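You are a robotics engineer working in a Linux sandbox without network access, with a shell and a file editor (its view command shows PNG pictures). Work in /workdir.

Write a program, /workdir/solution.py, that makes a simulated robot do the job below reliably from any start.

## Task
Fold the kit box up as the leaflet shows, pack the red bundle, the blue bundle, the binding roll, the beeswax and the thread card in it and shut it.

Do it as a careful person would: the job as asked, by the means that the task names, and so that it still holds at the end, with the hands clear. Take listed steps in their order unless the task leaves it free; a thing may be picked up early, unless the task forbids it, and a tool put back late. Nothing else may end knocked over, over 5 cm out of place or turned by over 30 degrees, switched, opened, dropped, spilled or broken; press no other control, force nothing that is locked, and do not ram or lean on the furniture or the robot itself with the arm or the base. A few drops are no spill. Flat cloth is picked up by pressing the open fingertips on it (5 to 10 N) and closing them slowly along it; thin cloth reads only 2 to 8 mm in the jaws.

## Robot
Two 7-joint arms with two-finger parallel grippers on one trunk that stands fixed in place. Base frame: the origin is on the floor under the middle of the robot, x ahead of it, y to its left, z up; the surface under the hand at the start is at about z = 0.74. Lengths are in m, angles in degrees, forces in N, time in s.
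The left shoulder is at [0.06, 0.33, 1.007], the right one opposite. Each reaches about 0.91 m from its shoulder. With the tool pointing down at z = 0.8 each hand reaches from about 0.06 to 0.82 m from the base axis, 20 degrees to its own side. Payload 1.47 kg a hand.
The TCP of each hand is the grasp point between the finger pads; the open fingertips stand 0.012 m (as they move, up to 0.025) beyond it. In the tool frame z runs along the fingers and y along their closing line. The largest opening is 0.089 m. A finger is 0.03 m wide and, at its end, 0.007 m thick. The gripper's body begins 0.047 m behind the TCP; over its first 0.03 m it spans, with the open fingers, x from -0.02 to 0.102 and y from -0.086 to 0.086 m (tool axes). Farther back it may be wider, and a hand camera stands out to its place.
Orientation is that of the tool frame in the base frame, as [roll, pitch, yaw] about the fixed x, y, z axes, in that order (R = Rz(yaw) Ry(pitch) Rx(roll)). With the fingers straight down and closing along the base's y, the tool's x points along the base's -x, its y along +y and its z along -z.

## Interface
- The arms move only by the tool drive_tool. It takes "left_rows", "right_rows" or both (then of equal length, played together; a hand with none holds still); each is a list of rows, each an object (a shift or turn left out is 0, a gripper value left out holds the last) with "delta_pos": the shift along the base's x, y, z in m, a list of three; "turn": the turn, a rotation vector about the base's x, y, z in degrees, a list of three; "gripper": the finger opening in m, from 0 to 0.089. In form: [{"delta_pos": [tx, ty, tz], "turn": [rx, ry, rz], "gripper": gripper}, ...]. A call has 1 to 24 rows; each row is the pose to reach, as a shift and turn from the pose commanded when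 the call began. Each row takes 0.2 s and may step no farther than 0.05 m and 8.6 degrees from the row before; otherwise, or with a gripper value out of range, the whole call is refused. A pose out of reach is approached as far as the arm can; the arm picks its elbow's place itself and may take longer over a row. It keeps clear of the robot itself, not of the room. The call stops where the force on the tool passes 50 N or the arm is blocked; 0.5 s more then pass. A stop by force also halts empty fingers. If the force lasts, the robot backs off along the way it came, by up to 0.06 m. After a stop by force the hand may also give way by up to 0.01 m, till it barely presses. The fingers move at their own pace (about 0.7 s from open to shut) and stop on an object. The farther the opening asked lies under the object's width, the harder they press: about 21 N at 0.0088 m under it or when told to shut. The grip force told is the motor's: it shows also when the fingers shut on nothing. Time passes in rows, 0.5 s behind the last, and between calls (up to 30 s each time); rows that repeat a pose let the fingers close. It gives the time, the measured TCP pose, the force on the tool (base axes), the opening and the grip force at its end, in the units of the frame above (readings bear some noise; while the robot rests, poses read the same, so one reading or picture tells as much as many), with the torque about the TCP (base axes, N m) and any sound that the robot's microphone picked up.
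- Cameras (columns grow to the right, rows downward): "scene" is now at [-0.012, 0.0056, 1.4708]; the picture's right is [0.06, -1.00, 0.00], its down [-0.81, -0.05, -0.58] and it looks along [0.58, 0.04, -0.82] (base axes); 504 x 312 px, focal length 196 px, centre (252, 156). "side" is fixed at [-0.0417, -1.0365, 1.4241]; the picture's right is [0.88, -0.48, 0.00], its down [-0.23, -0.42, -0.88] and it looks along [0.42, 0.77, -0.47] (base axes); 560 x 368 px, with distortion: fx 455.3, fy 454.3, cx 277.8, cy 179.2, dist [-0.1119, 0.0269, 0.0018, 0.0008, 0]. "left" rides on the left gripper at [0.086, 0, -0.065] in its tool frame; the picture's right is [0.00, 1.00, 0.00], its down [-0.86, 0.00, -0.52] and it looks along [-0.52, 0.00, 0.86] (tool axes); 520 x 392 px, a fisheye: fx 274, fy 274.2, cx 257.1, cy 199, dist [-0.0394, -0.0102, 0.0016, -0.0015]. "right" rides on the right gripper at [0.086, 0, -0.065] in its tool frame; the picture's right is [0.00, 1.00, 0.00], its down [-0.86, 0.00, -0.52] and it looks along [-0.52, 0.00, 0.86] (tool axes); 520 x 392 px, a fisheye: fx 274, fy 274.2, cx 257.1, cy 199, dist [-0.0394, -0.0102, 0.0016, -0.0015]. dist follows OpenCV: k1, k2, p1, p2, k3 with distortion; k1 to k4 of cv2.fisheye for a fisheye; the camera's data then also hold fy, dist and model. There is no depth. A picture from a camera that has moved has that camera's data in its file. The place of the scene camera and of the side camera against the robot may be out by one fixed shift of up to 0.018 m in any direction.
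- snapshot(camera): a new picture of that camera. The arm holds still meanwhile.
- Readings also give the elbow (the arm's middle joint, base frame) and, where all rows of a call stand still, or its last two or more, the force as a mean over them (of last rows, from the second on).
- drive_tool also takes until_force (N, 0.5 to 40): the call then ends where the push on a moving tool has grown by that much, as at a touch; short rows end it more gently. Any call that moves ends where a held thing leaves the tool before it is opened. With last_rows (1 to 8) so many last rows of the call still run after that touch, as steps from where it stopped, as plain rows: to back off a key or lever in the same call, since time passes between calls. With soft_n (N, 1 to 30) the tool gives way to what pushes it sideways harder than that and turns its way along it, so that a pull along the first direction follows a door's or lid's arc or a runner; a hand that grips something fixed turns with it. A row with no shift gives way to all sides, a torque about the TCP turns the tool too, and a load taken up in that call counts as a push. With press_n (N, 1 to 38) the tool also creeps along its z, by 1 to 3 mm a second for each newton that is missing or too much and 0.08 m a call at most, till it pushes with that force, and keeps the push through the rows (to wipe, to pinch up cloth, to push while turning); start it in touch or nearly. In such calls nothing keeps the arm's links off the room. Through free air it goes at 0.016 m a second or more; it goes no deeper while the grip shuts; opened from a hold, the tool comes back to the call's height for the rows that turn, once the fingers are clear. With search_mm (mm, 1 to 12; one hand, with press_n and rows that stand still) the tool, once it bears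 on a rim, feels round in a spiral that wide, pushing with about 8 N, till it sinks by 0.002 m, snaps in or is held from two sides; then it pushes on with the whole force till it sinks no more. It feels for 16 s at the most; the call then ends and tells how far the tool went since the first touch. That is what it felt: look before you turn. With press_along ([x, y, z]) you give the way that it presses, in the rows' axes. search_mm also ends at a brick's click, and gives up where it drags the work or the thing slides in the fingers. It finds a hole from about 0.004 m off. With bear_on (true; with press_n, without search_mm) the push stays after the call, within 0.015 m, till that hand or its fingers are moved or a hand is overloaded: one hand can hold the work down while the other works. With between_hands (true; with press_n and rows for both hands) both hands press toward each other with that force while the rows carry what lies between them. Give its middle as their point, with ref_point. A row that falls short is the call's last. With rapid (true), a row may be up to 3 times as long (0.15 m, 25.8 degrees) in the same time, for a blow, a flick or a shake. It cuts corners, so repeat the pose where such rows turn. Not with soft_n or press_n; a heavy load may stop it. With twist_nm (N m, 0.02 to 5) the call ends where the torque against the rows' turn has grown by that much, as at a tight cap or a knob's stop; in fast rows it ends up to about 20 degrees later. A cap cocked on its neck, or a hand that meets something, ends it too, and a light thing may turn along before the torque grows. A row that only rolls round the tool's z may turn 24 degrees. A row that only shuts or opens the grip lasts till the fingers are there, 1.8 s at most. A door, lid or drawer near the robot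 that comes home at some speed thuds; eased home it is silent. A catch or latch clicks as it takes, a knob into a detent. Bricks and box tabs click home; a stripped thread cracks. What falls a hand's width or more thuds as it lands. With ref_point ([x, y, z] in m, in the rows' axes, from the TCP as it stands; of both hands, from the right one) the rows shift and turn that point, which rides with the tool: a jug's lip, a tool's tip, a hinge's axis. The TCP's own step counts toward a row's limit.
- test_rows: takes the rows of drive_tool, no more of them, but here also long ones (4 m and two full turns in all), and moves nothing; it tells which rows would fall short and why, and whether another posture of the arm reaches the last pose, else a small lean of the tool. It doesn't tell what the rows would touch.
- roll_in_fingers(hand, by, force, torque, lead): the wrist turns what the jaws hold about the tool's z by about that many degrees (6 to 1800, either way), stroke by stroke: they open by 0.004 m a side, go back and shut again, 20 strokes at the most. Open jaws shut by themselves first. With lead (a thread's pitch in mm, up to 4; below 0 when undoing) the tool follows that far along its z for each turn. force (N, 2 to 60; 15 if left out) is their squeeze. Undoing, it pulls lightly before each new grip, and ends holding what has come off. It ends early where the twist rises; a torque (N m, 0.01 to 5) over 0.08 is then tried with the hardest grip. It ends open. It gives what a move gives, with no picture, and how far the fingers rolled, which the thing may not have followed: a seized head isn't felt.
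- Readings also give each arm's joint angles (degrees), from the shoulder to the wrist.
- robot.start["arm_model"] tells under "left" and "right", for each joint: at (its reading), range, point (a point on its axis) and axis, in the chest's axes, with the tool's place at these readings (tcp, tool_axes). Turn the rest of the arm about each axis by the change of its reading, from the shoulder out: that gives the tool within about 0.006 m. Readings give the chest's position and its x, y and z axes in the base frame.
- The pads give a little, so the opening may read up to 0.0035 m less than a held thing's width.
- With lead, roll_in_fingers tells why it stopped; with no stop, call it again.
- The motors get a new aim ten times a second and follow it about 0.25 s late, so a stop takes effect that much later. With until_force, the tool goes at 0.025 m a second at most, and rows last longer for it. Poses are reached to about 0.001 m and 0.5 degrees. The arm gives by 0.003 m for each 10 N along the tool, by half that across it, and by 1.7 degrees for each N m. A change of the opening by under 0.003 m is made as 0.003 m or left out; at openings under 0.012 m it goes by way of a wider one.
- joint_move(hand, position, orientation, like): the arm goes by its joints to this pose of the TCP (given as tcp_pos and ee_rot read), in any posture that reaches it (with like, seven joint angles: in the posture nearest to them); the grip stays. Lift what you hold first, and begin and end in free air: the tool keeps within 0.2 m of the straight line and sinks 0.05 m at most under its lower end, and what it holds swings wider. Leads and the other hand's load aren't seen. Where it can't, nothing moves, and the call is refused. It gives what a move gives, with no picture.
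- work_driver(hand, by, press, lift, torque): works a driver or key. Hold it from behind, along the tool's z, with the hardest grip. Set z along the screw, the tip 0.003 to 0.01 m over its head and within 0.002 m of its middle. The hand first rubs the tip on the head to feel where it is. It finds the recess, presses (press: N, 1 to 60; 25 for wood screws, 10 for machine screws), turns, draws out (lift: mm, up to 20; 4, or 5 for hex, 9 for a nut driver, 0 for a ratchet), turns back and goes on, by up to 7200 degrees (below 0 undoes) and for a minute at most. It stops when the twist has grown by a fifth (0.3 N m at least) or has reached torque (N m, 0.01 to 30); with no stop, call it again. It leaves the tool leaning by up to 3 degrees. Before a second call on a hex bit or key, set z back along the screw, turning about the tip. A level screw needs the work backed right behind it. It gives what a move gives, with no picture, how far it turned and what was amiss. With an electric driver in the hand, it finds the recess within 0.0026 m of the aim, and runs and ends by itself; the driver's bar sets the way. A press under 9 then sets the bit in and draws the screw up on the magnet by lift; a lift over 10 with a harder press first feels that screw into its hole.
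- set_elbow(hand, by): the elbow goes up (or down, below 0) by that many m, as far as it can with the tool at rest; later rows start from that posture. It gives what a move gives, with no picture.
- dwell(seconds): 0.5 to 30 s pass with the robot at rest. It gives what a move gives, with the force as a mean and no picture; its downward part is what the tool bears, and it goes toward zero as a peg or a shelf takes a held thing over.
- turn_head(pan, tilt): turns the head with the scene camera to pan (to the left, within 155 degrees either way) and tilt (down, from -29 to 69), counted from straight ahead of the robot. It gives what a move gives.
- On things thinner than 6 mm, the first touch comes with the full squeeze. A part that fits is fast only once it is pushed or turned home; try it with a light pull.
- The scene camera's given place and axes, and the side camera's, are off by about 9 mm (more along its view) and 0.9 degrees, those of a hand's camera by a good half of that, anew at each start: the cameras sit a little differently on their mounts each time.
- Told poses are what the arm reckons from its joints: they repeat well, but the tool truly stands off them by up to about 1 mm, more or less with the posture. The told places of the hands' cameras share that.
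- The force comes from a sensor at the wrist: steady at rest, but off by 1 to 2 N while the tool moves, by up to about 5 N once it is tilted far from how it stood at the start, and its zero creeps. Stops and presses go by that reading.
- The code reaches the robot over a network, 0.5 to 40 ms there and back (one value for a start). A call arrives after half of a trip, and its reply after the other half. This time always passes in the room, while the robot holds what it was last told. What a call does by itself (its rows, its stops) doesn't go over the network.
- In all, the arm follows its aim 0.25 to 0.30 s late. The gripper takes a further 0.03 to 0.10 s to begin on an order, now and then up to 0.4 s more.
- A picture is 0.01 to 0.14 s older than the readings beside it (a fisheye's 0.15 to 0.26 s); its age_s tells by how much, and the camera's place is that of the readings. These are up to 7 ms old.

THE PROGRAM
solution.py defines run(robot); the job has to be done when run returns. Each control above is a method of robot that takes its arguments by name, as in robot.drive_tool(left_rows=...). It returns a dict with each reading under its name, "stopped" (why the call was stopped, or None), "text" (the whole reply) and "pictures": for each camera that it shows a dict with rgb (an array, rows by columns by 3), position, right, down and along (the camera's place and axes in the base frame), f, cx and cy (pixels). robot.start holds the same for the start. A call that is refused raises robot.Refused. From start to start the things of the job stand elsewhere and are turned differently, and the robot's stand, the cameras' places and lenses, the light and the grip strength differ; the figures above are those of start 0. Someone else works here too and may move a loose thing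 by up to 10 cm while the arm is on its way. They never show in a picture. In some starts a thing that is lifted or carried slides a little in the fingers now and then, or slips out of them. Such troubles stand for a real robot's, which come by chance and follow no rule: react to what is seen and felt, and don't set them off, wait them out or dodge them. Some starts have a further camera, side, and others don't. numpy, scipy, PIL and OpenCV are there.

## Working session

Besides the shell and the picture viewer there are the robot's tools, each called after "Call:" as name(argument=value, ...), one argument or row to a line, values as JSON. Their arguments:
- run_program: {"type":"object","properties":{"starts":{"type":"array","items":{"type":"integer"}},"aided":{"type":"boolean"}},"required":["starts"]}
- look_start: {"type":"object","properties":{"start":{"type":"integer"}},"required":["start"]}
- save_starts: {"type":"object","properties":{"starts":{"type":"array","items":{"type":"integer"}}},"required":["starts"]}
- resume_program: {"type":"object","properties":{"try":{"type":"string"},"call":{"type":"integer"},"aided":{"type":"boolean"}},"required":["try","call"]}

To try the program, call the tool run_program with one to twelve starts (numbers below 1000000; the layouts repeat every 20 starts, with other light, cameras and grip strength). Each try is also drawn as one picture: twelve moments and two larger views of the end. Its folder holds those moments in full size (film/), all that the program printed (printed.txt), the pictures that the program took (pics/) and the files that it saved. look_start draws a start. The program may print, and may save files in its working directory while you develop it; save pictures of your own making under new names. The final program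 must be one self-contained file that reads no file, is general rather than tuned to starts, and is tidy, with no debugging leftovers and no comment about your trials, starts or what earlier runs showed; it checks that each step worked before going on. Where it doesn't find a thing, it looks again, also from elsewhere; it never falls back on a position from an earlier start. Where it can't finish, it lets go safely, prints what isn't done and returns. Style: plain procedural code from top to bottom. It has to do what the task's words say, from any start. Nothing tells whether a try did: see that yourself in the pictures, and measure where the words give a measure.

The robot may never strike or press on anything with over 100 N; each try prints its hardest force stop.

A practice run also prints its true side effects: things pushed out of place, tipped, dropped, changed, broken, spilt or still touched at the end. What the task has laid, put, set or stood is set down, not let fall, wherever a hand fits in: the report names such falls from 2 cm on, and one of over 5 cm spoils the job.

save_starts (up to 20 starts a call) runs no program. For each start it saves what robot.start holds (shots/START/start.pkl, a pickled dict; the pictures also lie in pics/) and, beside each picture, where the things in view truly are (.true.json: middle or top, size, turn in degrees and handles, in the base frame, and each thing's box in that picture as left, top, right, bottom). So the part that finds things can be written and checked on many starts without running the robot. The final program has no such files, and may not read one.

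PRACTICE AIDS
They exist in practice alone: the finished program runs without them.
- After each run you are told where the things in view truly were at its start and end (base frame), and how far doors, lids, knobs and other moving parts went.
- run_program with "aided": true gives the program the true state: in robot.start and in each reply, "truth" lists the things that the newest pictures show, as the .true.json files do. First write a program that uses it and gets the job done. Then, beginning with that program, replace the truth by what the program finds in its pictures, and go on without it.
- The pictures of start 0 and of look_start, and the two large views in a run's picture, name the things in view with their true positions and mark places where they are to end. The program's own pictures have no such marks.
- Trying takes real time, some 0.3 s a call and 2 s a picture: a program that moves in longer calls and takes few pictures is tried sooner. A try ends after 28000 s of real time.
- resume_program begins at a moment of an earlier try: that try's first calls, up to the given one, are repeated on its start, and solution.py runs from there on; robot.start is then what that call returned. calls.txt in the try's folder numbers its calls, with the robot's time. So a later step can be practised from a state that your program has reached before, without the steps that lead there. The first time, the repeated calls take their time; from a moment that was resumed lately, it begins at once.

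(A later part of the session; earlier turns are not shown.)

Call:
run_program(
  starts=[4000,4001,4002,4003,4004,4005,4006,4007,4008,4009],
)

```text
start 4000: the program ran to its end; ended at 1092 s after 664 calls; force stops 0; side effects: none; picture: runs/092_start4000/film.png
truly, at the start (base frame, m): kit box middle [0.439, 0.138, 0.741], turned 154.0 degrees; red bundle middle [0.43, 0.472, 0.749], turned 112.0 degrees; kit box inside top [0.439, 0.137, 0.743], turned 154.0 degrees; blue bundle middle [0.671, 0.326, 0.749], turned -91.0 degrees; binding roll middle [0.53, -0.173, 0.75], turned -59.0 degrees; beeswax middle [0.395, -0.43, 0.749], turned 24.0 degrees; thread card middle [0.744, -0.265, 0.748], turned -120.0 degrees; kit box front wall middle [0.492, 0.247, 0.741], turned to -0.0 degrees (shut 90.0, open 0.0); kit box wall top middle [0.504, 0.272, 0.741], turned to -0.0 degrees (shut 90.0, open 0.0); kit box inner wall middle [0.515, 0.296, 0.741], turned to 0.0 degrees (shut 90.0, open 0.0); kit box right front ear middle [0.389, 0.299, 0.741], turned to -0.0 degrees (shut 90.0, open 0.0); kit box left front ear middle [0.597, 0.198, 0.741], turned to -0.0 degrees (shut 90.0, open 0.0); kit box right side middle [0.335, 0.189, 0.741], turned to 0.0 degrees (shut 90.0, open 0.0); kit box left side middle [0.544, 0.088, 0.741], turned to 0.0 degrees (shut 90.0, open 0.0); kit box left lid wing middle [0.431, -0.123, 0.741], turned to 0.0 degrees (shut 90.0, open 0.0); kit box lid flap middle [0.288, -0.175, 0.741], turned to 0.0 degrees (shut 90.0, open 0.0)
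truly, at the end (base frame, m): kit box middle [0.475, 0.074, 0.741], turned -177.0 degrees; red bundle middle [0.523, 0.036, 0.752], turned 92.0 degrees; kit box inside top [0.475, 0.073, 0.743], turned -177.0 degrees; blue bundle middle [0.444, 0.068, 0.752], turned 3.0 degrees; binding roll middle [0.439, 0.012, 0.753], turned 14.0 degrees; beeswax middle [0.435, 0.125, 0.752], turned 92.0 degrees; thread card middle [0.518, 0.121, 0.751], turned 2.0 degrees; kit box lid middle [0.475, 0.068, 0.789], turned to 92.2 degrees (shut 90.0, open 0.0); kit box wall top middle [0.47, 0.168, 0.79], turned to 86.1 degrees (shut 90.0, open 0.0); kit box left lid wing middle [0.562, 0.075, 0.77], turned to 87.7 degrees (shut 90.0, open 0.0); kit box left side middle [0.566, 0.079, 0.766], turned to 89.2 degrees (shut 90.0, open 0.0); kit box lid flap middle [0.47, 0.16, 0.769], turned to 87.5 degrees (shut 90.0, open 0.0); kit box left front ear middle [0.532, 0.171, 0.766], turned to 89.6 degrees (shut 90.0, open 0.0); kit box left back ear middle [0.544, -0.016, 0.766], turned to 89.5 degrees (shut 90.0, open 0.0); kit box inner wall middle [0.47, 0.164, 0.766], turned to 93.0 degrees (shut 90.0, open 0.0); kit box front wall middle [0.47, 0.171, 0.766], turned to 89.4 degrees (shut 90.0, open 0.0)
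truly, parts that move: kit box front wall turns from 90 (shut) to 0 (open) degrees: -0 at the start, -0 to 92.2 on the way, 89.4 at the end; kit box wall top turns from 90 (shut) to 0 (open) degrees: -0 at the start, -0.1 to 87.6 on the way, 86.1 at the end; kit box inner wall turns from 90 (shut) to 0 (open) degrees: 0 at the start, 0 to 124 on the way, 93 at the end; kit box right front ear turns from 90 (shut) to 0 (open) degrees: -0 at the start, -17.4 to 155.1 on the way, 89.6 at the end; kit box left front ear turns from 90 (shut) to 0 (open) degrees: -0 at the start, -10.2 to 154.1 on the way, 89.6 at the end; kit box right side turns from 90 (shut) to 0 (open) degrees: 0 at the start, 0 to 142.3 on the way, 89.2 at the end; kit box left side turns from 90 (shut) to 0 (open) degrees: 0 at the start, 0 to 139.4 on the way, 89.2 at the end; kit box left lid wing turns from 90 (shut) to 0 (open) degrees: 0 at the start, 0 to 146.8 on the way, 87.7 at the end
The box is folded, packed and shut.

start 4001: the program ran to its end; ended at 1151 s after 729 calls; force stops 0; side effects: none; picture: runs/092_start4001/film.png
truly, at the start (base frame, m): kit box middle [0.568, -0.009, 0.741], turned 38.0 degrees; red bundle middle [0.636, 0.43, 0.749], turned -144.0 degrees; kit box inside top [0.567, -0.007, 0.743], turned 38.0 degrees; blue bundle middle [0.444, 0.388, 0.749], turned -17.0 degrees; binding roll middle [0.603, -0.293, 0.75], turned 92.0 degrees; beeswax middle [0.696, -0.241, 0.749], turned 93.0 degrees; thread card middle [0.553, -0.428, 0.748], turned -101.0 degrees; kit box lid middle [0.422, 0.177, 0.741], turned to 0.0 degrees (shut 90.0, open 0.0); kit box right lid wing middle [0.503, 0.245, 0.741], turned to 0.0 degrees (shut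 90.0, open 0.0); kit box back wall middle [0.494, 0.086, 0.741], turned to -0.0 degrees (shut 90.0, open 0.0); kit box lid flap middle [0.354, 0.265, 0.741], turned to 0.0 degrees (shut 90.0, open 0.0); kit box right back ear middle [0.585, 0.157, 0.741], turned to 0.0 degrees (shut 90.0, open 0.0); kit box left lid wing middle [0.337, 0.115, 0.741], turned to 0.0 degrees (shut 90.0, open 0.0); kit box left back ear middle [0.403, 0.015, 0.741], turned to 0.0 degrees (shut 90.0, open 0.0); kit box left front ear middle [0.553, -0.176, 0.741], turned to -0.0 degrees (shut 90.0, open 0.0); kit box left side middle [0.477, -0.08, 0.741], turned to 0.0 degrees (shut 90.0, open 0.0)
truly, at the end (base frame, m): kit box middle [0.491, -0.083, 0.741], turned -3.0 degrees; red bundle middle [0.537, -0.045, 0.752], turned 87.0 degrees; kit box inside top [0.491, -0.081, 0.743], turned -3.0 degrees; blue bundle middle [0.461, -0.073, 0.752], turned -4.0 degrees; binding roll middle [0.454, -0.016, 0.753], turned 174.0 degrees; beeswax middle [0.448, -0.126, 0.752], turned 147.0 degrees; thread card middle [0.531, -0.131, 0.751], turned -4.0 degrees; kit box lid middle [0.491, -0.076, 0.789], turned to 92.7 degrees (shut 90.0, open 0.0); kit box wall top middle [0.485, -0.176, 0.79], turned to 86.6 degrees (shut 90.0, open 0.0); kit box right lid wing middle [0.579, -0.084, 0.771], turned to 87.7 degrees (shut 90.0, open 0.0); kit box right side middle [0.583, -0.088, 0.766], turned to 89.2 degrees (shut 90.0, open 0.0); kit box lid flap middle [0.486, -0.168, 0.77], turned to 86.9 degrees (shut 90.0, open 0.0); kit box right back ear middle [0.561, 0.006, 0.766], turned to 89.4 degrees (shut 90.0, open 0.0); kit box right front ear middle [0.548, -0.18, 0.766], turned to 89.6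 degrees (shut 90.0, open 0.0); kit box inner wall middle [0.486, -0.172, 0.766], turned to 92.5 degrees (shut 90.0, open 0.0); kit box back wall middle [0.497, 0.015, 0.766], turned to 87.4 degrees (shut 90.0, open 0.0)
truly, parts that move: kit box lid turns from 90 (shut) to 0 (open) degrees: 0 at the start, -3.3 to 92.7 on the way, 92.7 at the end; kit box right lid wing turns from 90 (shut) to 0 (open) degrees: 0 at the start, 0 to 144.7 on the way, 87.7 at the end; kit box back wall turns from 90 (shut) to 0 (open) degrees: -0 at the start, -0.8 to 90.5 on the way, 87.4 at the end; kit box lid flap turns from 90 (shut) to 0 (open) degrees: 0 at the start, 0 to 117.5 on the way, 86.9 at the end; kit box right back ear turns from 90 (shut) to 0 (open) degrees: 0 at the start, -11.9 to 150.9 on the way, 89.4 at the end; kit box left lid wing turns from 90 (shut) to 0 (open) degrees: 0 at the start, 0 to 148.7 on the way, 88.1 at the end; kit box left back ear turns from 90 (shut) to 0 (open) degrees: 0 at the start, -14.5 to 152.7 on the way, 89.4 at the end; kit box left front ear turns from 90 (shut) to 0 (open) degrees: -0 at the start, -14.5 to 156.1 on the way, 89.6 at the end
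the far side: the beeswax slipped out of the fingers
packing the blue bundle: the fingers did not get hold of the blue bundle
The box is folded, packed and shut.

start 4002: the program ran to its end; ended at 1091 s after 688 calls; force stops 0; side effects: none; picture: runs/092_start4002/film.png
truly, at the start (base frame, m): kit box middle [0.559, 0.081, 0.741], turned -166.0 degrees; red bundle middle [0.57, 0.393, 0.749], turned -4.0 degrees; kit box inside top [0.559, 0.08, 0.743], turned -166.0 degrees; blue bundle middle [0.592, 0.522, 0.749], turned -22.0 degrees; binding roll middle [0.641, -0.359, 0.75], turned 85.0 degrees; beeswax middle [0.864, -0.249, 0.749], turned 14.0 degrees; thread card middle [0.492, -0.399, 0.748], turned 71.0 degrees; kit box right front ear middle [0.417, 0.172, 0.741], turned to -0.0 degrees (shut 90.0, open 0.0); kit box inner wall middle [0.517, 0.251, 0.741], turned to 0.0 degrees (shut 90.0, open 0.0); kit box wall top middle [0.523, 0.225, 0.741], turned to -0.0 degrees (shut 90.0, open 0.0); kit box front wall middle [0.53, 0.198, 0.741], turned to -0.0 degrees (shut 90.0, open 0.0); kit box right lid wing middle [0.514, -0.177, 0.741], turned to 0.0 degrees (shut 90.0, open 0.0); kit box right back ear middle [0.476, -0.063, 0.741], turned to 0.0 degrees (shut 90.0, open 0.0); kit box right side middle [0.447, 0.053, 0.741], turned to 0.0 degrees (shut 90.0, open 0.0); kit box lid middle [0.616, -0.148, 0.741], turned to 0.0 degrees (shut 90.0, open 0.0); kit box left front ear middle [0.641, 0.228, 0.741], turned to -0.0 degrees (shut 90.0, open 0.0)
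truly, at the end (base frame, m): kit box middle [0.545, 0.086, 0.741], turned -176.0 degrees; red bundle middle [0.592, 0.047, 0.752], turned -86.0 degrees; kit box inside top [0.545, 0.084, 0.743], turned -176.0 degrees; blue bundle middle [0.514, 0.078, 0.752], turned 4.0 degrees; binding roll middle [0.508, 0.023, 0.753], turned 178.0 degrees; beeswax middle [0.501, 0.136, 0.752], turned 93.0 degrees; thread card middle [0.585, 0.135, 0.751], turned -176.0 degrees; kit box lid middle [0.545, 0.078, 0.789], turned to 92.7 degrees (shut 90.0, open 0.0); kit box wall top middle [0.539, 0.179, 0.79], turned to 87.2 degrees (shut 90.0, open 0.0); kit box left lid wing middle [0.632, 0.087, 0.771], turned to 87.7 degrees (shut 90.0, open 0.0); kit box left side middle [0.636, 0.091, 0.766], turned to 89.2 degrees (shut 90.0, open 0.0); kit box lid flap middle [0.539, 0.171, 0.77], turned to 86.9 degrees (shut 90.0, open 0.0); kit box left back ear middle [0.615, -0.004, 0.766], turned to 89.4 degrees (shut 90.0, open 0.0); kit box left front ear middle [0.601, 0.183, 0.766], turned to 89.6 degrees (shut 90.0, open 0.0); kit box inner wall middle [0.539, 0.175, 0.766], turned to 91.9 degrees (shut 90.0, open 0.0); kit box back wall middle [0.551, -0.012, 0.766], turned to 87.4 degrees (shut 90.0, open 0.0)
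truly, parts that move: kit box right front ear turns from 90 (shut) to 0 (open) degrees: -0 at the start, -22 to 153.5 on the way, 89.6 at the end; kit box inner wall turns from 90 (shut) to 0 (open) degrees: 0 at the start, 0 to 124.7 on the way, 91.9 at the end; kit box wall top turns from 90 (shut) to 0 (open) degrees: -0 at the start, -0.1 to 88.9 on the way, 87.2 at the end; kit box front wall turns from 90 (shut) to 0 (open) degrees: -0 at the start, -0 to 90.6 on the way, 89.4 at the end; kit box right lid wing turns from 90 (shut) to 0 (open) degrees: 0 at the start, 0 to 149.9 on the way, 88.4 at the end; kit box right back ear turns from 90 (shut) to 0 (open) degrees: 0 at the start, -22 to 153.3 on the way, 89.4 at the end; kit box right side turns from 90 (shut) to 0 (open) degrees: 0 at the start, 0 to 144 on the way, 89.2 at the end; kit box lid turns from 90 (shut) to 0 (open) degrees: 0 at the start, 0 to 92.7 on the way, 92.7 at the end
packing the blue bundle: the fingers did not get hold of the blue bundle
packing the beeswax: the beeswax slipped out of the fingers
The box is folded, packed and shut.

start 4003: the program ran to its end; ended at 998 s after 626 calls; force stops 0; side effects: none; picture: runs/092_start4003/film.png
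truly, at the start (base frame, m): kit box middle [0.403, 0.081, 0.741], turned 179.0 degrees; red bundle middle [0.421, 0.422, 0.749], turned -9.0 degrees; kit box inside top [0.403, 0.08, 0.743], turned 179.0 degrees; blue bundle middle [0.439, 0.321, 0.749], turned 22.0 degrees; binding roll middle [0.597, -0.494, 0.75], turned 24.0 degrees; beeswax middle [0.319, -0.338, 0.749], turned -94.0 degrees; thread card middle [0.418, -0.518, 0.748], turned 160.0 degrees; kit box left lid wing middle [0.505, -0.16, 0.741], turned to 0.0 degrees (shut 90.0, open 0.0); kit box lid flap middle [0.397, -0.266, 0.741], turned to 0.0 degrees (shut 90.0, open 0.0); kit box lid middle [0.399, -0.155, 0.741], turned to 0.0 degrees (shut 90.0, open 0.0); kit box left back ear middle [0.516, -0.041, 0.741], turned to 0.0 degrees (shut 90.0, open 0.0); kit box right lid wing middle [0.293, -0.156, 0.741], turned to 0.0 degrees (shut 90.0, open 0.0); kit box back wall middle [0.401, -0.039, 0.741], turned to -0.0 degrees (shut 90.0, open 0.0); kit box right side middle [0.288, 0.084, 0.741], turned to 0.0 degrees (shut 90.0, open 0.0); kit box front wall middle [0.405, 0.202, 0.741], turned to -0.0 degrees (shut 90.0, open 0.0); kit box left side middle [0.519, 0.079, 0.741], turned to 0.0 degrees (shut 90.0, open 0.0)
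truly, at the end (base frame, m): kit box middle [0.471, 0.081, 0.741], turned -178.0 degrees; red bundle middle [0.518, 0.041, 0.752], turned -88.0 degrees; kit box inside top [0.471, 0.079, 0.743], turned -178.0 degrees; blue bundle middle [0.44, 0.073, 0.752], turned 2.0 degrees; binding roll middle [0.434, 0.018, 0.753], turned 131.0 degrees; beeswax middle [0.431, 0.131, 0.752], turned -29.0 degrees; thread card middle [0.514, 0.127, 0.751], turned -178.0 degrees; kit box lid middle [0.472, 0.074, 0.792], turned to 91.1 degrees (shut 90.0, open 0.0); kit box left lid wing middle [0.559, 0.08, 0.774], turned to 87.6 degrees (shut 90.0, open 0.0); kit box wall top middle [0.468, 0.175, 0.79], turned to 87.3 degrees (shut 90.0, open 0.0); kit box left side middle [0.563, 0.084, 0.766], turned to 89.1 degrees (shut 90.0, open 0.0); kit box lid flap middle [0.469, 0.166, 0.775], turned to 88.2 degrees (shut 90.0, open 0.0); kit box left front ear middle [0.531, 0.176, 0.766], turned to 89.6 degrees (shut 90.0, open 0.0); kit box left back ear middle [0.539, -0.01, 0.766], turned to 89.4 degrees (shut 90.0, open 0.0); kit box inner wall middle [0.469, 0.171, 0.766], turned to 91.9 degrees (shut 90.0, open 0.0); kit box front wall middle [0.468, 0.178, 0.766], turned to 89.4 degrees (shut 90.0, open 0.0)
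truly, parts that move: kit box left lid wing turns from 90 (shut) to 0 (open) degrees: 0 at the start, 0 to 144.1 on the way, 87.6 at the end; kit box lid flap turns from 90 (shut) to 0 (open) degrees: 0 at the start, 0 to 122.2 on the way, 88.2 at the end; kit box lid turns from 90 (shut) to 0 (open) degrees: 0 at the start, -3.1 to 91.1 on the way, 91.1 at the end; kit box left back ear turns from 90 (shut) to 0 (open) degrees: 0 at the start, -11.7 to 152.1 on the way, 89.4 at the end; kit box right lid wing turns from 90 (shut) to 0 (open) degrees: 0 at the start, 0 to 148.7 on the way, 88 at the end; kit box back wall turns from 90 (shut) to 0 (open) degrees: -0 at the start, -0.5 to 90.5 on the way, 87.2 at the end; kit box right side turns from 90 (shut) to 0 (open) degrees: 0 at the start, 0 to 142.9 on the way, 89.1 at the end; kit box front wall turns from 90 (shut) to 0 (open) degrees: -0 at the start, -0 to 90.6 on the way, 89.4 at the end
The box is folded, packed and shut.

start 4004: the program ran to its end; ended at 1078 s after 686 calls; force stops 0; side effects: none; picture: runs/092_start4004/film.png
truly, at the start (base frame, m): kit box middle [0.366, 0.139, 0.741], turned 167.0 degrees; red bundle middle [0.416, 0.407, 0.749], turned 90.0 degrees; kit box inside top [0.365, 0.137, 0.743], turned 167.0 degrees; blue bundle middle [0.382, 0.614, 0.749], turned -32.0 degrees; binding roll middle [0.591, -0.325, 0.75], turned 148.0 degrees; beeswax middle [0.458, -0.312, 0.749], turned 80.0 degrees; thread card middle [0.604, -0.142, 0.748], turned 168.0 degrees; kit box front wall middle [0.394, 0.257, 0.741], turned to -0.0 degrees (shut 90.0, open 0.0); kit box wall top middle [0.4, 0.283, 0.741], turned to -0.0 degrees (shut 90.0,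 open 0.0); kit box inner wall middle [0.406, 0.309, 0.741], turned to 0.0 degrees (shut 90.0, open 0.0); kit box left front ear middle [0.507, 0.231, 0.741], turned to -0.0 degrees (shut 90.0, open 0.0); kit box left side middle [0.478, 0.112, 0.741], turned to 0.0 degrees (shut 90.0, open 0.0); kit box right front ear middle [0.282, 0.285, 0.741], turned to -0.0 degrees (shut 90.0, open 0.0); kit box left lid wing middle [0.413, -0.119, 0.741], turned to 0.0 degrees (shut 90.0, open 0.0); kit box lid middle [0.311, -0.091, 0.741], turned to 0.0 degrees (shut 90.0, open 0.0); kit box right side middle [0.253, 0.166, 0.741], turned to 0.0 degrees (shut 90.0, open 0.0)
truly, at the end (base frame, m): kit box middle [0.435, 0.076, 0.741], turned -179.0 degrees; red bundle middle [0.481, 0.035, 0.752], turned 91.0 degrees; kit box inside top [0.435, 0.074, 0.743], turned -179.0 degrees; blue bundle middle [0.402, 0.067, 0.752], turned 0.0 degrees; binding roll middle [0.396, 0.015, 0.753], turned -124.0 degrees; beeswax middle [0.394, 0.127, 0.752], turned 151.0 degrees; thread card middle [0.478, 0.12, 0.751], turned -179.0 degrees; kit box lid middle [0.435, 0.069, 0.79], turned to 92.3 degrees (shut 90.0, open 0.0); kit box wall top middle [0.433, 0.169, 0.79], turned to 87.2 degrees (shut 90.0, open 0.0); kit box left lid wing middle [0.523, 0.074, 0.771], turned to 87.7 degrees (shut 90.0, open 0.0); kit box left side middle [0.527, 0.077, 0.766], turned to 89.2 degrees (shut 90.0, open 0.0); kit box lid flap middle [0.433, 0.161, 0.77], turned to 87.4 degrees (shut 90.0, open 0.0); kit box left front ear middle [0.496, 0.17, 0.766], turned to 89.6 degrees (shut 90.0, open 0.0); kit box left back ear middle [0.501, -0.017, 0.766], turned to 89.4 degrees (shut 90.0,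 open 0.0); kit box inner wall middle [0.433, 0.165, 0.766], turned to 92.0 degrees (shut 90.0, open 0.0); kit box front wall middle [0.433, 0.172, 0.766], turned to 89.4 degrees (shut 90.0, open 0.0)
truly, parts that move: kit box front wall turns from 90 (shut) to 0 (open) degrees: -0 at the start, -0 to 91.2 on the way, 89.4 at the end; kit box wall top turns from 90 (shut) to 0 (open) degrees: -0 at the start, -0.1 to 88.2 on the way, 87.2 at the end; kit box inner wall turns from 90 (shut) to 0 (open) degrees: 0 at the start, 0 to 124.5 on the way, 92 at the end; kit box left front ear turns from 90 (shut) to 0 (open) degrees: -0 at the start, -13.2 to 153.9 on the way, 89.6 at the end; kit box left side turns from 90 (shut) to 0 (open) degrees: 0 at the start, 0 to 140.8 on the way, 89.2 at the end; kit box right front ear turns from 90 (shut) to 0 (open) degrees: -0 at the start, -17.4 to 155.5 on the way, 89.6 at the end; kit box left lid wing turns from 90 (shut) to 0 (open) degrees: 0 at the start, 0 to 145.9 on the way, 87.7 at the end; kit box lid turns from 90 (shut) to 0 (open) degrees: 0 at the start, -2.9 to 92.3 on the way, 92.3 at the end
The box is folded, packed and shut.

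start 4005: the program ran to its end; ended at 1110 s after 686 calls; force stops 0; side effects: none; picture: runs/092_start4005/film.png
truly, at the start (base frame, m): kit box middle [0.594, 0.081, 0.741], turned 177.0 degrees; red bundle middle [0.464, 0.498, 0.749], turned 72.0 degrees; kit box inside top [0.594, 0.079, 0.743], turned 177.0 degrees; blue bundle middle [0.49, 0.363, 0.749], turned 59.0 degrees; binding roll middle [0.677, -0.331, 0.75], turned -136.0 degrees; beeswax middle [0.854, -0.22, 0.749], turned 29.0 degrees; thread card middle [0.431, -0.249, 0.748], turned 107.0 degrees; kit box right front ear middle [0.486, 0.21, 0.741], turned to -0.0 degrees (shut 90.0, open 0.0); kit box wall top middle [0.603, 0.229, 0.741], turned to -0.0 degrees (shut 90.0, open 0.0); kit box front wall middle [0.601, 0.201, 0.741], turned to -0.0 degrees (shut 90.0, open 0.0); kit box inner wall middle [0.604, 0.256, 0.741], turned to 0.0 degrees (shut 90.0, open 0.0); kit box right side middle [0.478, 0.088, 0.741], turned to 0.0 degrees (shut 90.0, open 0.0); kit box left front ear middle [0.716, 0.196, 0.741], turned to -0.0 degrees (shut 90.0, open 0.0); kit box right back ear middle [0.472, -0.032, 0.741], turned to 0.0 degrees (shut 90.0, open 0.0); kit box left side middle [0.709, 0.074, 0.741], turned to 0.0 degrees (shut 90.0, open 0.0); kit box back wall middle [0.587, -0.04, 0.741], turned to -0.0 degrees (shut 90.0, open 0.0)
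truly, at the end (base frame, m): kit box middle [0.542, 0.086, 0.741], turned -178.0 degrees; red bundle middle [0.587, 0.048, 0.752], turned -87.0 degrees; kit box inside top [0.542, 0.084, 0.743], turned -178.0 degrees; blue bundle middle [0.511, 0.078, 0.752], turned 3.0 degrees; binding roll middle [0.503, 0.023, 0.753], turned -45.0 degrees; beeswax middle [0.499, 0.135, 0.752], turned 92.0 degrees; thread card middle [0.583, 0.13, 0.751], turned -178.0 degrees; kit box lid middle [0.542, 0.079, 0.79], turned to 92.5 degrees (shut 90.0, open 0.0); kit box left lid wing middle [0.63, 0.085, 0.771], turned to 87.7 degrees (shut 90.0, open 0.0); kit box wall top middle [0.538, 0.179, 0.79], turned to 87.2 degrees (shut 90.0, open 0.0); kit box left side middle [0.634, 0.089, 0.766], turned to 89.2 degrees (shut 90.0, open 0.0); kit box lid flap middle [0.539, 0.171, 0.77], turned to 87.0 degrees (shut 90.0, open 0.0); kit box left back ear middle [0.611, -0.005, 0.766], turned to 89.4 degrees (shut 90.0, open 0.0); kit box left front ear middle [0.601, 0.182, 0.766], turned to 89.6 degrees (shut 90.0, open 0.0); kit box inner wall middle [0.538, 0.175, 0.766], turned to 91.9 degrees (shut 90.0, open 0.0); kit box back wall middle [0.546, -0.012, 0.766], turned to 87.3 degrees (shut 90.0, open 0.0)
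truly, parts that move: kit box right front ear turns from 90 (shut) to 0 (open) degrees: -0 at the start, -17.4 to 153.9 on the way, 89.6 at the end; kit box wall top turns from 90 (shut) to 0 (open) degrees: -0 at the start, -0.1 to 88.8 on the way, 87.2 at the end; kit box front wall turns from 90 (shut) to 0 (open) degrees: -0 at the start, -0 to 90.6 on the way, 89.4 at the end; kit box inner wall turns from 90 (shut) to 0 (open) degrees: 0 at the start, 0 to 124.1 on the way, 91.9 at the end; kit box right side turns from 90 (shut) to 0 (open) degrees: 0 at the start, 0 to 142.3 on the way, 89.2 at the end; kit box left front ear turns from 90 (shut) to 0 (open) degrees: -0 at the start, -10.3 to 151.8 on the way, 89.6 at the end; kit box right back ear turns from 90 (shut) to 0 (open) degrees: 0 at the start, -17.4 to 152.9 on the way, 89.4 at the end; kit box left side turns from 90 (shut) to 0 (open) degrees: 0 at the start, 0 to 139.4 on the way, 89.2 at the end
packing the blue bundle: the fingers did not get hold of the blue bundle
The box is folded, packed and shut.

start 4006: the program ran to its end; ended at 1088 s after 688 calls; force stops 0; side effects: none; picture: runs/092_start4006/film.png
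truly, at the start (base frame, m): kit box middle [0.466, 0.225, 0.741], turned -152.0 degrees; red bundle middle [0.392, 0.666, 0.749], turned -61.0 degrees; kit box inside top [0.467, 0.224, 0.743], turned -152.0 degrees; blue bundle middle [0.599, 0.601, 0.749], turned 127.0 degrees; binding roll middle [0.33, -0.188, 0.75], turned -45.0 degrees; beeswax middle [0.514, -0.267, 0.749], turned 108.0 degrees; thread card middle [0.434, -0.164, 0.748], turned 135.0 degrees; kit box left front ear middle [0.511, 0.388, 0.741], turned to -0.0 degrees (shut 90.0, open 0.0); kit box inner wall middle [0.384, 0.38, 0.741], turned to 0.0 degrees (shut 90.0, open 0.0); kit box wall top middle [0.397, 0.356, 0.741], turned to -0.0 degrees (shut 90.0, open 0.0); kit box front wall middle [0.41, 0.332, 0.741], turned to -0.0 degrees (shut 90.0, open 0.0); kit box left side middle [0.568, 0.28, 0.741], turned to 0.0 degrees (shut 90.0, open 0.0); kit box right front ear middle [0.307, 0.279, 0.741], turned to -0.0 degrees (shut 90.0, open 0.0); kit box right lid wing middle [0.485, -0.036, 0.741], turned to 0.0 degrees (shut 90.0, open 0.0); kit box right back ear middle [0.421, 0.065, 0.741], turned to 0.0 degrees (shut 90.0, open 0.0); kit box lid middle [0.577, 0.017, 0.741], turned to 0.0 degrees (shut 90.0, open 0.0)
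truly, at the end (base frame, m): kit box middle [0.481, 0.084, 0.741], turned -177.0 degrees; red bundle middle [0.527, 0.042, 0.752], turned -87.0 degrees; kit box inside top [0.481, 0.082, 0.743], turned -177.0 degrees; blue bundle middle [0.447, 0.075, 0.752], turned -177.0 degrees; binding roll middle [0.444, 0.017, 0.753], turned 11.0 degrees; beeswax middle [0.437, 0.132, 0.752], turned -147.0 degrees; thread card middle [0.521, 0.129, 0.751], turned -177.0 degrees; kit box lid middle [0.481, 0.077, 0.79], turned to 92.2 degrees (shut 90.0, open 0.0); kit box left lid wing middle [0.569, 0.085, 0.771], turned to 87.7 degrees (shut 90.0, open 0.0); kit box wall top middle [0.476, 0.177, 0.79], turned to 86.6 degrees (shut 90.0, open 0.0); kit box left side middle [0.573, 0.089, 0.766], turned to 89.2 degrees (shut 90.0, open 0.0); kit box left back ear middle [0.551, -0.006, 0.766], turned to 89.5 degrees (shut 90.0, open 0.0); kit box lid flap middle [0.476, 0.169, 0.77], turned to 87.5 degrees (shut 90.0, open 0.0); kit box left front ear middle [0.538, 0.18, 0.766], turned to 89.6 degrees (shut 90.0, open 0.0); kit box back wall middle [0.486, -0.014, 0.766], turned to 87.7 degrees (shut 90.0, open 0.0); kit box inner wall middle [0.476, 0.173, 0.766], turned to 92.5 degrees (shut 90.0, open 0.0)
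truly, parts that move: kit box left front ear turns from 90 (shut) to 0 (open) degrees: -0 at the start, -12.9 to 153 on the way, 89.6 at the end; kit box inner wall turns from 90 (shut) to 0 (open) degrees: 0 at the start, 0 to 124.1 on the way, 92.5 at the end; kit box wall top turns from 90 (shut) to 0 (open) degrees: -0 at the start, -0.1 to 88 on the way, 86.6 at the end; kit box front wall turns from 90 (shut) to 0 (open) degrees: -0 at the start, -0 to 90.9 on the way, 89.4 at the end; kit box left side turns from 90 (shut) to 0 (open) degrees: 0 at the start, 0 to 140.7 on the way, 89.2 at the end; kit box right front ear turns from 90 (shut) to 0 (open) degrees: -0 at the start, -13.9 to 155.4 on the way, 89.6 at the end; kit box right lid wing turns from 90 (shut) to 0 (open) degrees: 0 at the start, 0 to 150.1 on the way, 88.6 at the end; kit box right back ear turns from 90 (shut) to 0 (open) degrees: 0 at the start, -13.9 to 152.8 on the way, 89.5 at the end
packing the red bundle: the fingers did not get hold of the red bundle
The box is folded, packed and shut.

start 4007: the program ran to its end; ended at 1095 s after 687 calls; force stops 0; side effects: none; picture: runs/092_start4007/film.png
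truly, at the start (base frame, m): kit box middle [0.529, 0.083, 0.741], turned 175.0 degrees; red bundle middle [0.501, 0.399, 0.749], turned -146.0 degrees; kit box inside top [0.529, 0.082, 0.743], turned 175.0 degrees; blue bundle middle [0.635, 0.437, 0.749], turned 118.0 degrees; binding roll middle [0.395, -0.362, 0.75], turned 82.0 degrees; beeswax middle [0.474, -0.441, 0.749], turned 81.0 degrees; thread card middle [0.532, -0.327, 0.748], turned 94.0 degrees; kit box left lid wing middle [0.614, -0.164, 0.741], turned to 0.0 degrees (shut 90.0, open 0.0); kit box leaflet middle [0.768, -0.073, 0.873], turned -92.0 degrees; kit box lid flap middle [0.499, -0.263, 0.741], turned to 0.0 degrees (shut 90.0, open 0.0); kit box lid middle [0.509, -0.152, 0.741], turned to 0.0 degrees (shut 90.0, open 0.0); kit box right side middle [0.414, 0.093, 0.741], turned to 0.0 degrees (shut 90.0, open 0.0); kit box right front ear middle [0.425, 0.215, 0.741], turned to -0.0 degrees (shut 90.0, open 0.0); kit box front wall middle [0.54, 0.204, 0.741], turned to -0.0 degrees (shut 90.0, open 0.0); kit box left back ear middle [0.634, -0.046, 0.741], turned to 0.0 degrees (shut 90.0, open 0.0); kit box wall top middle [0.542, 0.231, 0.741], turned to -0.0 degrees (shut 90.0, open 0.0)
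truly, at the end (base frame, m): kit box middle [0.499, 0.089, 0.741], turned 179.0 degrees; red bundle middle [0.542, 0.043, 0.752], turned 88.0 degrees; kit box inside top [0.499, 0.087, 0.743], turned 179.0 degrees; blue bundle middle [0.465, 0.082, 0.752], turned 180.0 degrees; binding roll middle [0.457, 0.025, 0.753], turned 171.0 degrees; beeswax middle [0.459, 0.14, 0.752], turned 150.0 degrees; thread card middle [0.541, 0.131, 0.751], turned 180.0 degrees; kit box lid middle [0.499, 0.082, 0.79], turned to 92.2 degrees (shut 90.0, open 0.0); kit box wall top middle [0.5, 0.182, 0.79], turned to 86.7 degrees (shut 90.0, open 0.0); kit box left lid wing middle [0.587, 0.084, 0.771], turned to 87.6 degrees (shut 90.0, open 0.0); kit box left side middle [0.591, 0.088, 0.766], turned to 89.1 degrees (shut 90.0, open 0.0); kit box lid flap middle [0.5, 0.174, 0.771], turned to 87.4 degrees (shut 90.0, open 0.0); kit box left back ear middle [0.563, -0.006, 0.766], turned to 89.5 degrees (shut 90.0, open 0.0); kit box left front ear middle [0.563, 0.181, 0.766], turned to 89.6 degrees (shut 90.0, open 0.0); kit box inner wall middle [0.5, 0.178, 0.766], turned to 92.4 degrees (shut 90.0, open 0.0); kit box back wall middle [0.498, -0.009, 0.766], turned to 87.5 degrees (shut 90.0, open 0.0)
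truly, parts that move: kit box left lid wing turns from 90 (shut) to 0 (open) degrees: 0 at the start, 0 to 146.6 on the way, 87.6 at the end; kit box lid flap turns from 90 (shut) to 0 (open) degrees: 0 at the start, 0 to 121.3 on the way, 87.4 at the end; kit box lid turns from 90 (shut) to 0 (open) degrees: 0 at the start, -2.8 to 92.2 on the way, 92.2 at the end; kit box right side turns from 90 (shut) to 0 (open) degrees: 0 at the start, 0 to 142.7 on the way, 89.1 at the end; kit box right front ear turns from 90 (shut) to 0 (open) degrees: -0 at the start, -18.4 to 156.6 on the way, 89.6 at the end; kit box front wall turns from 90 (shut) to 0 (open) degrees: -0 at the start, -0 to 90.9 on the way, 89.4 at the end; kit box left back ear turns from 90 (shut) to 0 (open) degrees: 0 at the start, -11.9 to 153.2 on the way, 89.5 at the end; kit box wall top turns from 90 (shut) to 0 (open) degrees: -0 at the start, -0.1 to 88.1 on the way, 86.7 at the end
the near side: the finger slipped off the near side
The box is folded, packed and shut.

start 4008: the program ran to its end; ended at 1097 s after 672 calls; force stops 0; side effects: none; picture: runs/092_start4008/film.png
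truly, at the start (base frame, m): kit box middle [0.589, 0.131, 0.741], turned -180.0 degrees; red bundle middle [0.573, 0.458, 0.749], turned -143.0 degrees; kit box inside top [0.589, 0.129, 0.743], turned -180.0 degrees; blue bundle middle [0.826, 0.417, 0.749], turned 6.0 degrees; binding roll middle [0.455, -0.244, 0.75], turned -176.0 degrees; beeswax middle [0.623, -0.311, 0.749], turned 102.0 degrees; thread card middle [0.447, -0.364, 0.748], turned -27.0 degrees; kit box inner wall middle [0.587, 0.306, 0.741], turned to 0.0 degrees (shut 90.0, open 0.0); kit box wall top middle [0.588, 0.279, 0.741], turned to -0.0 degrees (shut 90.0, open 0.0); kit box front wall middle [0.588, 0.252, 0.741], turned to -0.0 degrees (shut 90.0, open 0.0); kit box right front ear middle [0.472, 0.252, 0.741], turned to -0.0 degrees (shut 90.0, open 0.0); kit box right lid wing middle [0.485, -0.109, 0.741], turned to 0.0 degrees (shut 90.0, open 0.0); kit box right back ear middle [0.474, 0.01, 0.741], turned to 0.0 degrees (shut 90.0, open 0.0); kit box lid middle [0.591, -0.105, 0.741], turned to 0.0 degrees (shut 90.0, open 0.0); kit box left front ear middle [0.703, 0.254, 0.741], turned to -0.0 degrees (shut 90.0, open 0.0); kit box right side middle [0.473, 0.13, 0.741], turned to 0.0 degrees (shut 90.0, open 0.0)
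truly, at the end (base frame, m): kit box middle [0.542, 0.074, 0.741], turned -177.0 degrees; red bundle middle [0.588, 0.035, 0.752], turned 93.0 degrees; kit box inside top [0.542, 0.073, 0.743], turned -177.0 degrees; blue bundle middle [0.51, 0.067, 0.752], turned 3.0 degrees; binding roll middle [0.504, 0.009, 0.753], turned -55.0 degrees; beeswax middle [0.499, 0.123, 0.752], turned -147.0 degrees; thread card middle [0.582, 0.119, 0.751], turned 3.0 degrees; kit box lid middle [0.542, 0.067, 0.79], turned to 92.1 degrees (shut 90.0, open 0.0); kit box left lid wing middle [0.63, 0.075, 0.772], turned to 87.6 degrees (shut 90.0, open 0.0); kit box wall top middle [0.538, 0.168, 0.79], turned to 86.3 degrees (shut 90.0, open 0.0); kit box left side middle [0.634, 0.079, 0.766], turned to 89.1 degrees (shut 90.0, open 0.0); kit box lid flap middle [0.538, 0.159, 0.772], turned to 87.4 degrees (shut 90.0, open 0.0); kit box left back ear middle [0.611, -0.016, 0.766], turned to 89.4 degrees (shut 90.0, open 0.0); kit box left front ear middle [0.6, 0.17, 0.766], turned to 89.6 degrees (shut 90.0, open 0.0); kit box inner wall middle [0.538, 0.164, 0.766], turned to 92.8 degrees (shut 90.0, open 0.0); kit box back wall middle [0.547, -0.023, 0.766], turned to 87.3 degrees (shut 90.0, open 0.0)
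truly, parts that move: kit box inner wall turns from 90 (shut) to 0 (open) degrees: 0 at the start, 0 to 124.6 on the way, 92.8 at the end; kit box wall top turns from 90 (shut) to 0 (open) degrees: -0 at the start, -0.1 to 88 on the way, 86.3 at the end; kit box front wall turns from 90 (shut) to 0 (open) degrees: -0 at the start, -0 to 90.6 on the way, 89.4 at the end; kit box right front ear turns from 90 (shut) to 0 (open) degrees: -0 at the start, -16.6 to 155.4 on the way, 89.6 at the end; kit box right lid wing turns from 90 (shut) to 0 (open) degrees: 0 at the start, 0 to 148.8 on the way, 88.1 at the end; kit box right back ear turns from 90 (shut) to 0 (open) degrees: 0 at the start, -16.6 to 152.5 on the way, 89.4 at the end; kit box lid turns from 90 (shut) to 0 (open) degrees: 0 at the start, -2.9 to 92.1 on the way, 92.1 at the end; kit box left front ear turns from 90 (shut) to 0 (open) degrees: -0 at the start, -18.8 to 151.7 on the way, 89.6 at the end
The box is folded, packed and shut.

start 4009: the program ran to its end; ended at 1002 s after 627 calls; force stops 0; side effects: none; picture: runs/092_start4009/film.png
truly, at the start (base frame, m): kit box middle [0.427, 0.108, 0.741], turned -178.0 degrees; red bundle middle [0.385, 0.39, 0.749], turned 114.0 degrees; kit box inside top [0.428, 0.107, 0.743], turned -178.0 degrees; blue bundle middle [0.536, 0.391, 0.749], turned -58.0 degrees; binding roll middle [0.49, -0.332, 0.75], turned 164.0 degrees; beeswax middle [0.638, -0.173, 0.749], turned -67.0 degrees; thread card middle [0.71, -0.169, 0.748], turned -169.0 degrees; kit box front wall middle [0.423, 0.229, 0.741], turned to -0.0 degrees (shut 90.0, open 0.0); kit box wall top middle [0.422, 0.257, 0.741], turned to -0.0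 degrees (shut 90.0, open 0.0); kit box inner wall middle [0.422, 0.283, 0.741], turned to 0.0 degrees (shut 90.0, open 0.0); kit box right front ear middle [0.308, 0.227, 0.741], turned to -0.0 degrees (shut 90.0, open 0.0); kit box left front ear middle [0.539, 0.235, 0.741], turned to -0.0 degrees (shut 90.0, open 0.0); kit box right side middle [0.312, 0.105, 0.741], turned to 0.0 degrees (shut 90.0, open 0.0); kit box left side middle [0.543, 0.112, 0.741], turned to 0.0 degrees (shut 90.0, open 0.0); kit box back wall middle [0.432, -0.012, 0.741], turned to -0.0 degrees (shut 90.0, open 0.0); upper swift foot middle [0.458, -0.932, 0.75], turned -87.0 degrees
truly, at the end (base frame, m): kit box middle [0.475, 0.076, 0.741], turned -177.0 degrees; red bundle middle [0.523, 0.036, 0.752], turned 92.0 degrees; kit box inside top [0.475, 0.074, 0.743], turned -177.0 degrees; blue bundle middle [0.446, 0.067, 0.752], turned 2.0 degrees; binding roll middle [0.439, 0.013, 0.753], turned -108.0 degrees; beeswax middle [0.434, 0.124, 0.752], turned 33.0 degrees; thread card middle [0.518, 0.118, 0.751], turned -178.0 degrees; kit box lid middle [0.475, 0.069, 0.789], turned to 92.6 degrees (shut 90.0, open 0.0); kit box wall top middle [0.47, 0.169, 0.79], turned to 87.0 degrees (shut 90.0, open 0.0); kit box left lid wing middle [0.562, 0.076, 0.771], turned to 88.0 degrees (shut 90.0, open 0.0); kit box left side middle [0.566, 0.08, 0.766], turned to 89.2 degrees (shut 90.0, open 0.0); kit box lid flap middle [0.471, 0.161, 0.77], turned to 87.0 degrees (shut 90.0, open 0.0); kit box left front ear middle [0.533, 0.172, 0.766], turned to 89.6 degrees (shut 90.0, open 0.0); kit box left back ear middle [0.544, -0.015, 0.766], turned to 89.4 degrees (shut 90.0, open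 0.0); kit box inner wall middle [0.47, 0.165, 0.766], turned to 92.1 degrees (shut 90.0, open 0.0); kit box front wall middle [0.47, 0.172, 0.766], turned to 89.4 degrees (shut 90.0, open 0.0)
truly, parts that move: kit box front wall turns from 90 (shut) to 0 (open) degrees: -0 at the start, -0 to 91.1 on the way, 89.4 at the end; kit box wall top turns from 90 (shut) to 0 (open) degrees: -0 at the start, -0.1 to 88.5 on the way, 87 at the end; kit box inner wall turns from 90 (shut) to 0 (open) degrees: 0 at the start, 0 to 124.2 on the way, 92.1 at the end; kit box right front ear turns from 90 (shut) to 0 (open) degrees: -0 at the start, -20.9 to 155 on the way, 89.6 at the end; kit box left front ear turns from 90 (shut) to 0 (open) degrees: -0 at the start, -13.7 to 153.2 on the way, 89.6 at the end; kit box right side turns from 90 (shut) to 0 (open) degrees: 0 at the start, 0 to 143.6 on the way, 89.2 at the end; kit box left side turns from 90 (shut) to 0 (open) degrees: 0 at the start, 0 to 141.1 on the way, 89.2 at the end; kit box back wall turns from 90 (shut) to 0 (open) degrees: -0 at the start, -0.2 to 90.5 on the way, 87.4 at the end
The box is folded, packed and shut.
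```

View /workdir/runs/092_start4003/film.png

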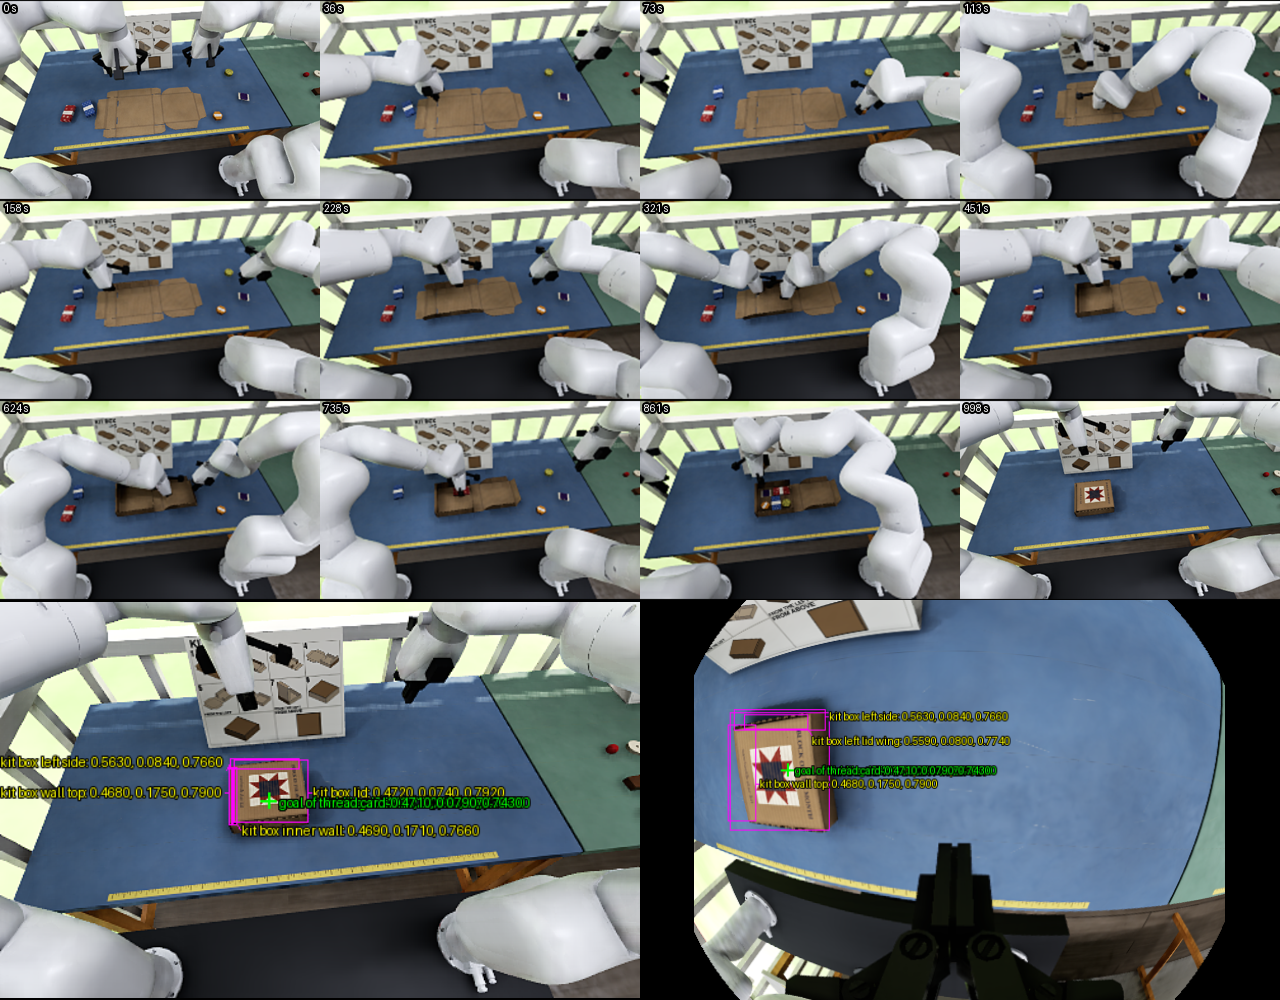

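```bash
cd /workdir && cat dev/src/50_run.py && ls runs/092_start4003/film runs/092_start4003/pics | tail -30
```

```text
# ---------------------------------------------------------------- the job

def begin(robot):
    """Take over the robot as it stands."""
    rig.robot, rig.reading, rig.clicks, rig.holding = robot, robot.start, 0, None
    rig.tare = {hand: np.zeros(3) for hand in HANDS}
    rig.mount = {hand: np.zeros(6) for hand in HANDS}
    rig.balance = {hand: (np.zeros(2), 115.0) for hand in HANDS}
    rig.goal = {hand: vec(0, 0, 0, 0, 0, 0, robot.start[hand + "_gripper_width"]) for hand in HANDS}
    for hand in HANDS:
        pose = measured(hand)
        by_wrist = heading(pose[:2] - SHOULDER[hand]) + OUTWARD[hand] * robot.start[hand + "_joint angles"][6]
        pose[3] = by_wrist + wrap(pose[3] - by_wrist)
        rig.goal[hand] = pose
    table.top, table.edge, table.leaflet = 0.74, None, None
    box.middle, box.folds, box.headroom = vec(0.5, 0.0), dict.fromkeys(PANELS, 0.0), 0.12
    box.guesses, box.settled = [], set()
    for thing in THINGS.values():
        thing.place, thing.turn, thing.top, thing.tries = None, 0.0, thing.height, 0
        thing.packed = thing.fell = thing.tumbled = False


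def let_go():
    """Set down what a hand holds, free the fingers and raise both hands."""
    for hand in HANDS:
        rig.goal[hand] = measured(hand)
    if rig.holding and holds(*rig.holding):
        set_aside(*rig.holding, 0)
    rig.holding = None
    for hand in HANDS:
        follow(hand, [opened(rig.goal[hand], np.clip(rig.reading[hand + "_gripper_width"] + 0.008, 0.02, WIDE))] * 3)
        lift(hand, box.headroom)


def give_up():
    """Leave the work with empty hands, as far as that can be done safely."""
    for _ in range(3):
        try:
            let_go()
            return
        except (Setback, rig.robot.Refused) as trouble:
            print(f"letting go: {trouble}")


def carry_out(what, step):
    """Do one step of the job, taking stock and trying again after a setback. Returns whether it got done."""
    for attempt in range(8):
        try:
            if attempt:
                let_go()
            if attempt and step != study_blank:
                take_stock()
            if step != study_blank and not box.folds["back wall"]:
                clear_work_room()
                slide_box(3.0 if box.folds["far side"] and not attempt else 1.0)
            step()
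            return True
        except (Setback, rig.robot.Refused) as trouble:
            print(f"{what}: {trouble}")
            dev_trouble()
    return False


STEPS = [
    ("finding the blank", study_blank),
    ("the far side", lambda: fold_side(1)),
    ("the near side", lambda: fold_side(-1)),
    ("the back ears", lambda: fold_ears(-1)),
    ("the front ears", lambda: fold_ears(1)),
    ("the front wall", roll_front),
    ("the far wing", lambda: fold_wing(1)),
    ("the near wing", lambda: fold_wing(-1)),
    ("the flap", fold_flap),
    ("the back wall", lambda: swing_lid(0)),
    *((f"packing the {name}", lambda name=name: pack(name)) for name in THINGS),
    ("checking the contents", check_contents),
    ("shutting the lid", shut_lid),
]


def run(robot):
    begin(robot)
    for number, (what, step) in enumerate(STEPS):
        if not carry_out(what, step):
            print("Not done: " + "; ".join(left for left, _ in STEPS[number:]))
            give_up()
            return
    print("The box is folded, packed and shut.")
605_right.json
605_right.png
612_left.json
612_left.png
616_left.json
616_left.png
620_left.json
620_left.png
621_right.json
621_right.png
643_left.json
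643_left.png
644_right.json
644_right.png
647_left.json
647_left.png
648_right.json
648_right.png
652_left.json
652_left.png
653_right.json
653_right.png
677_left.json
677_left.png
678_right.json
678_right.png
681_left.json
681_left.png
682_right.json
682_right.png
```

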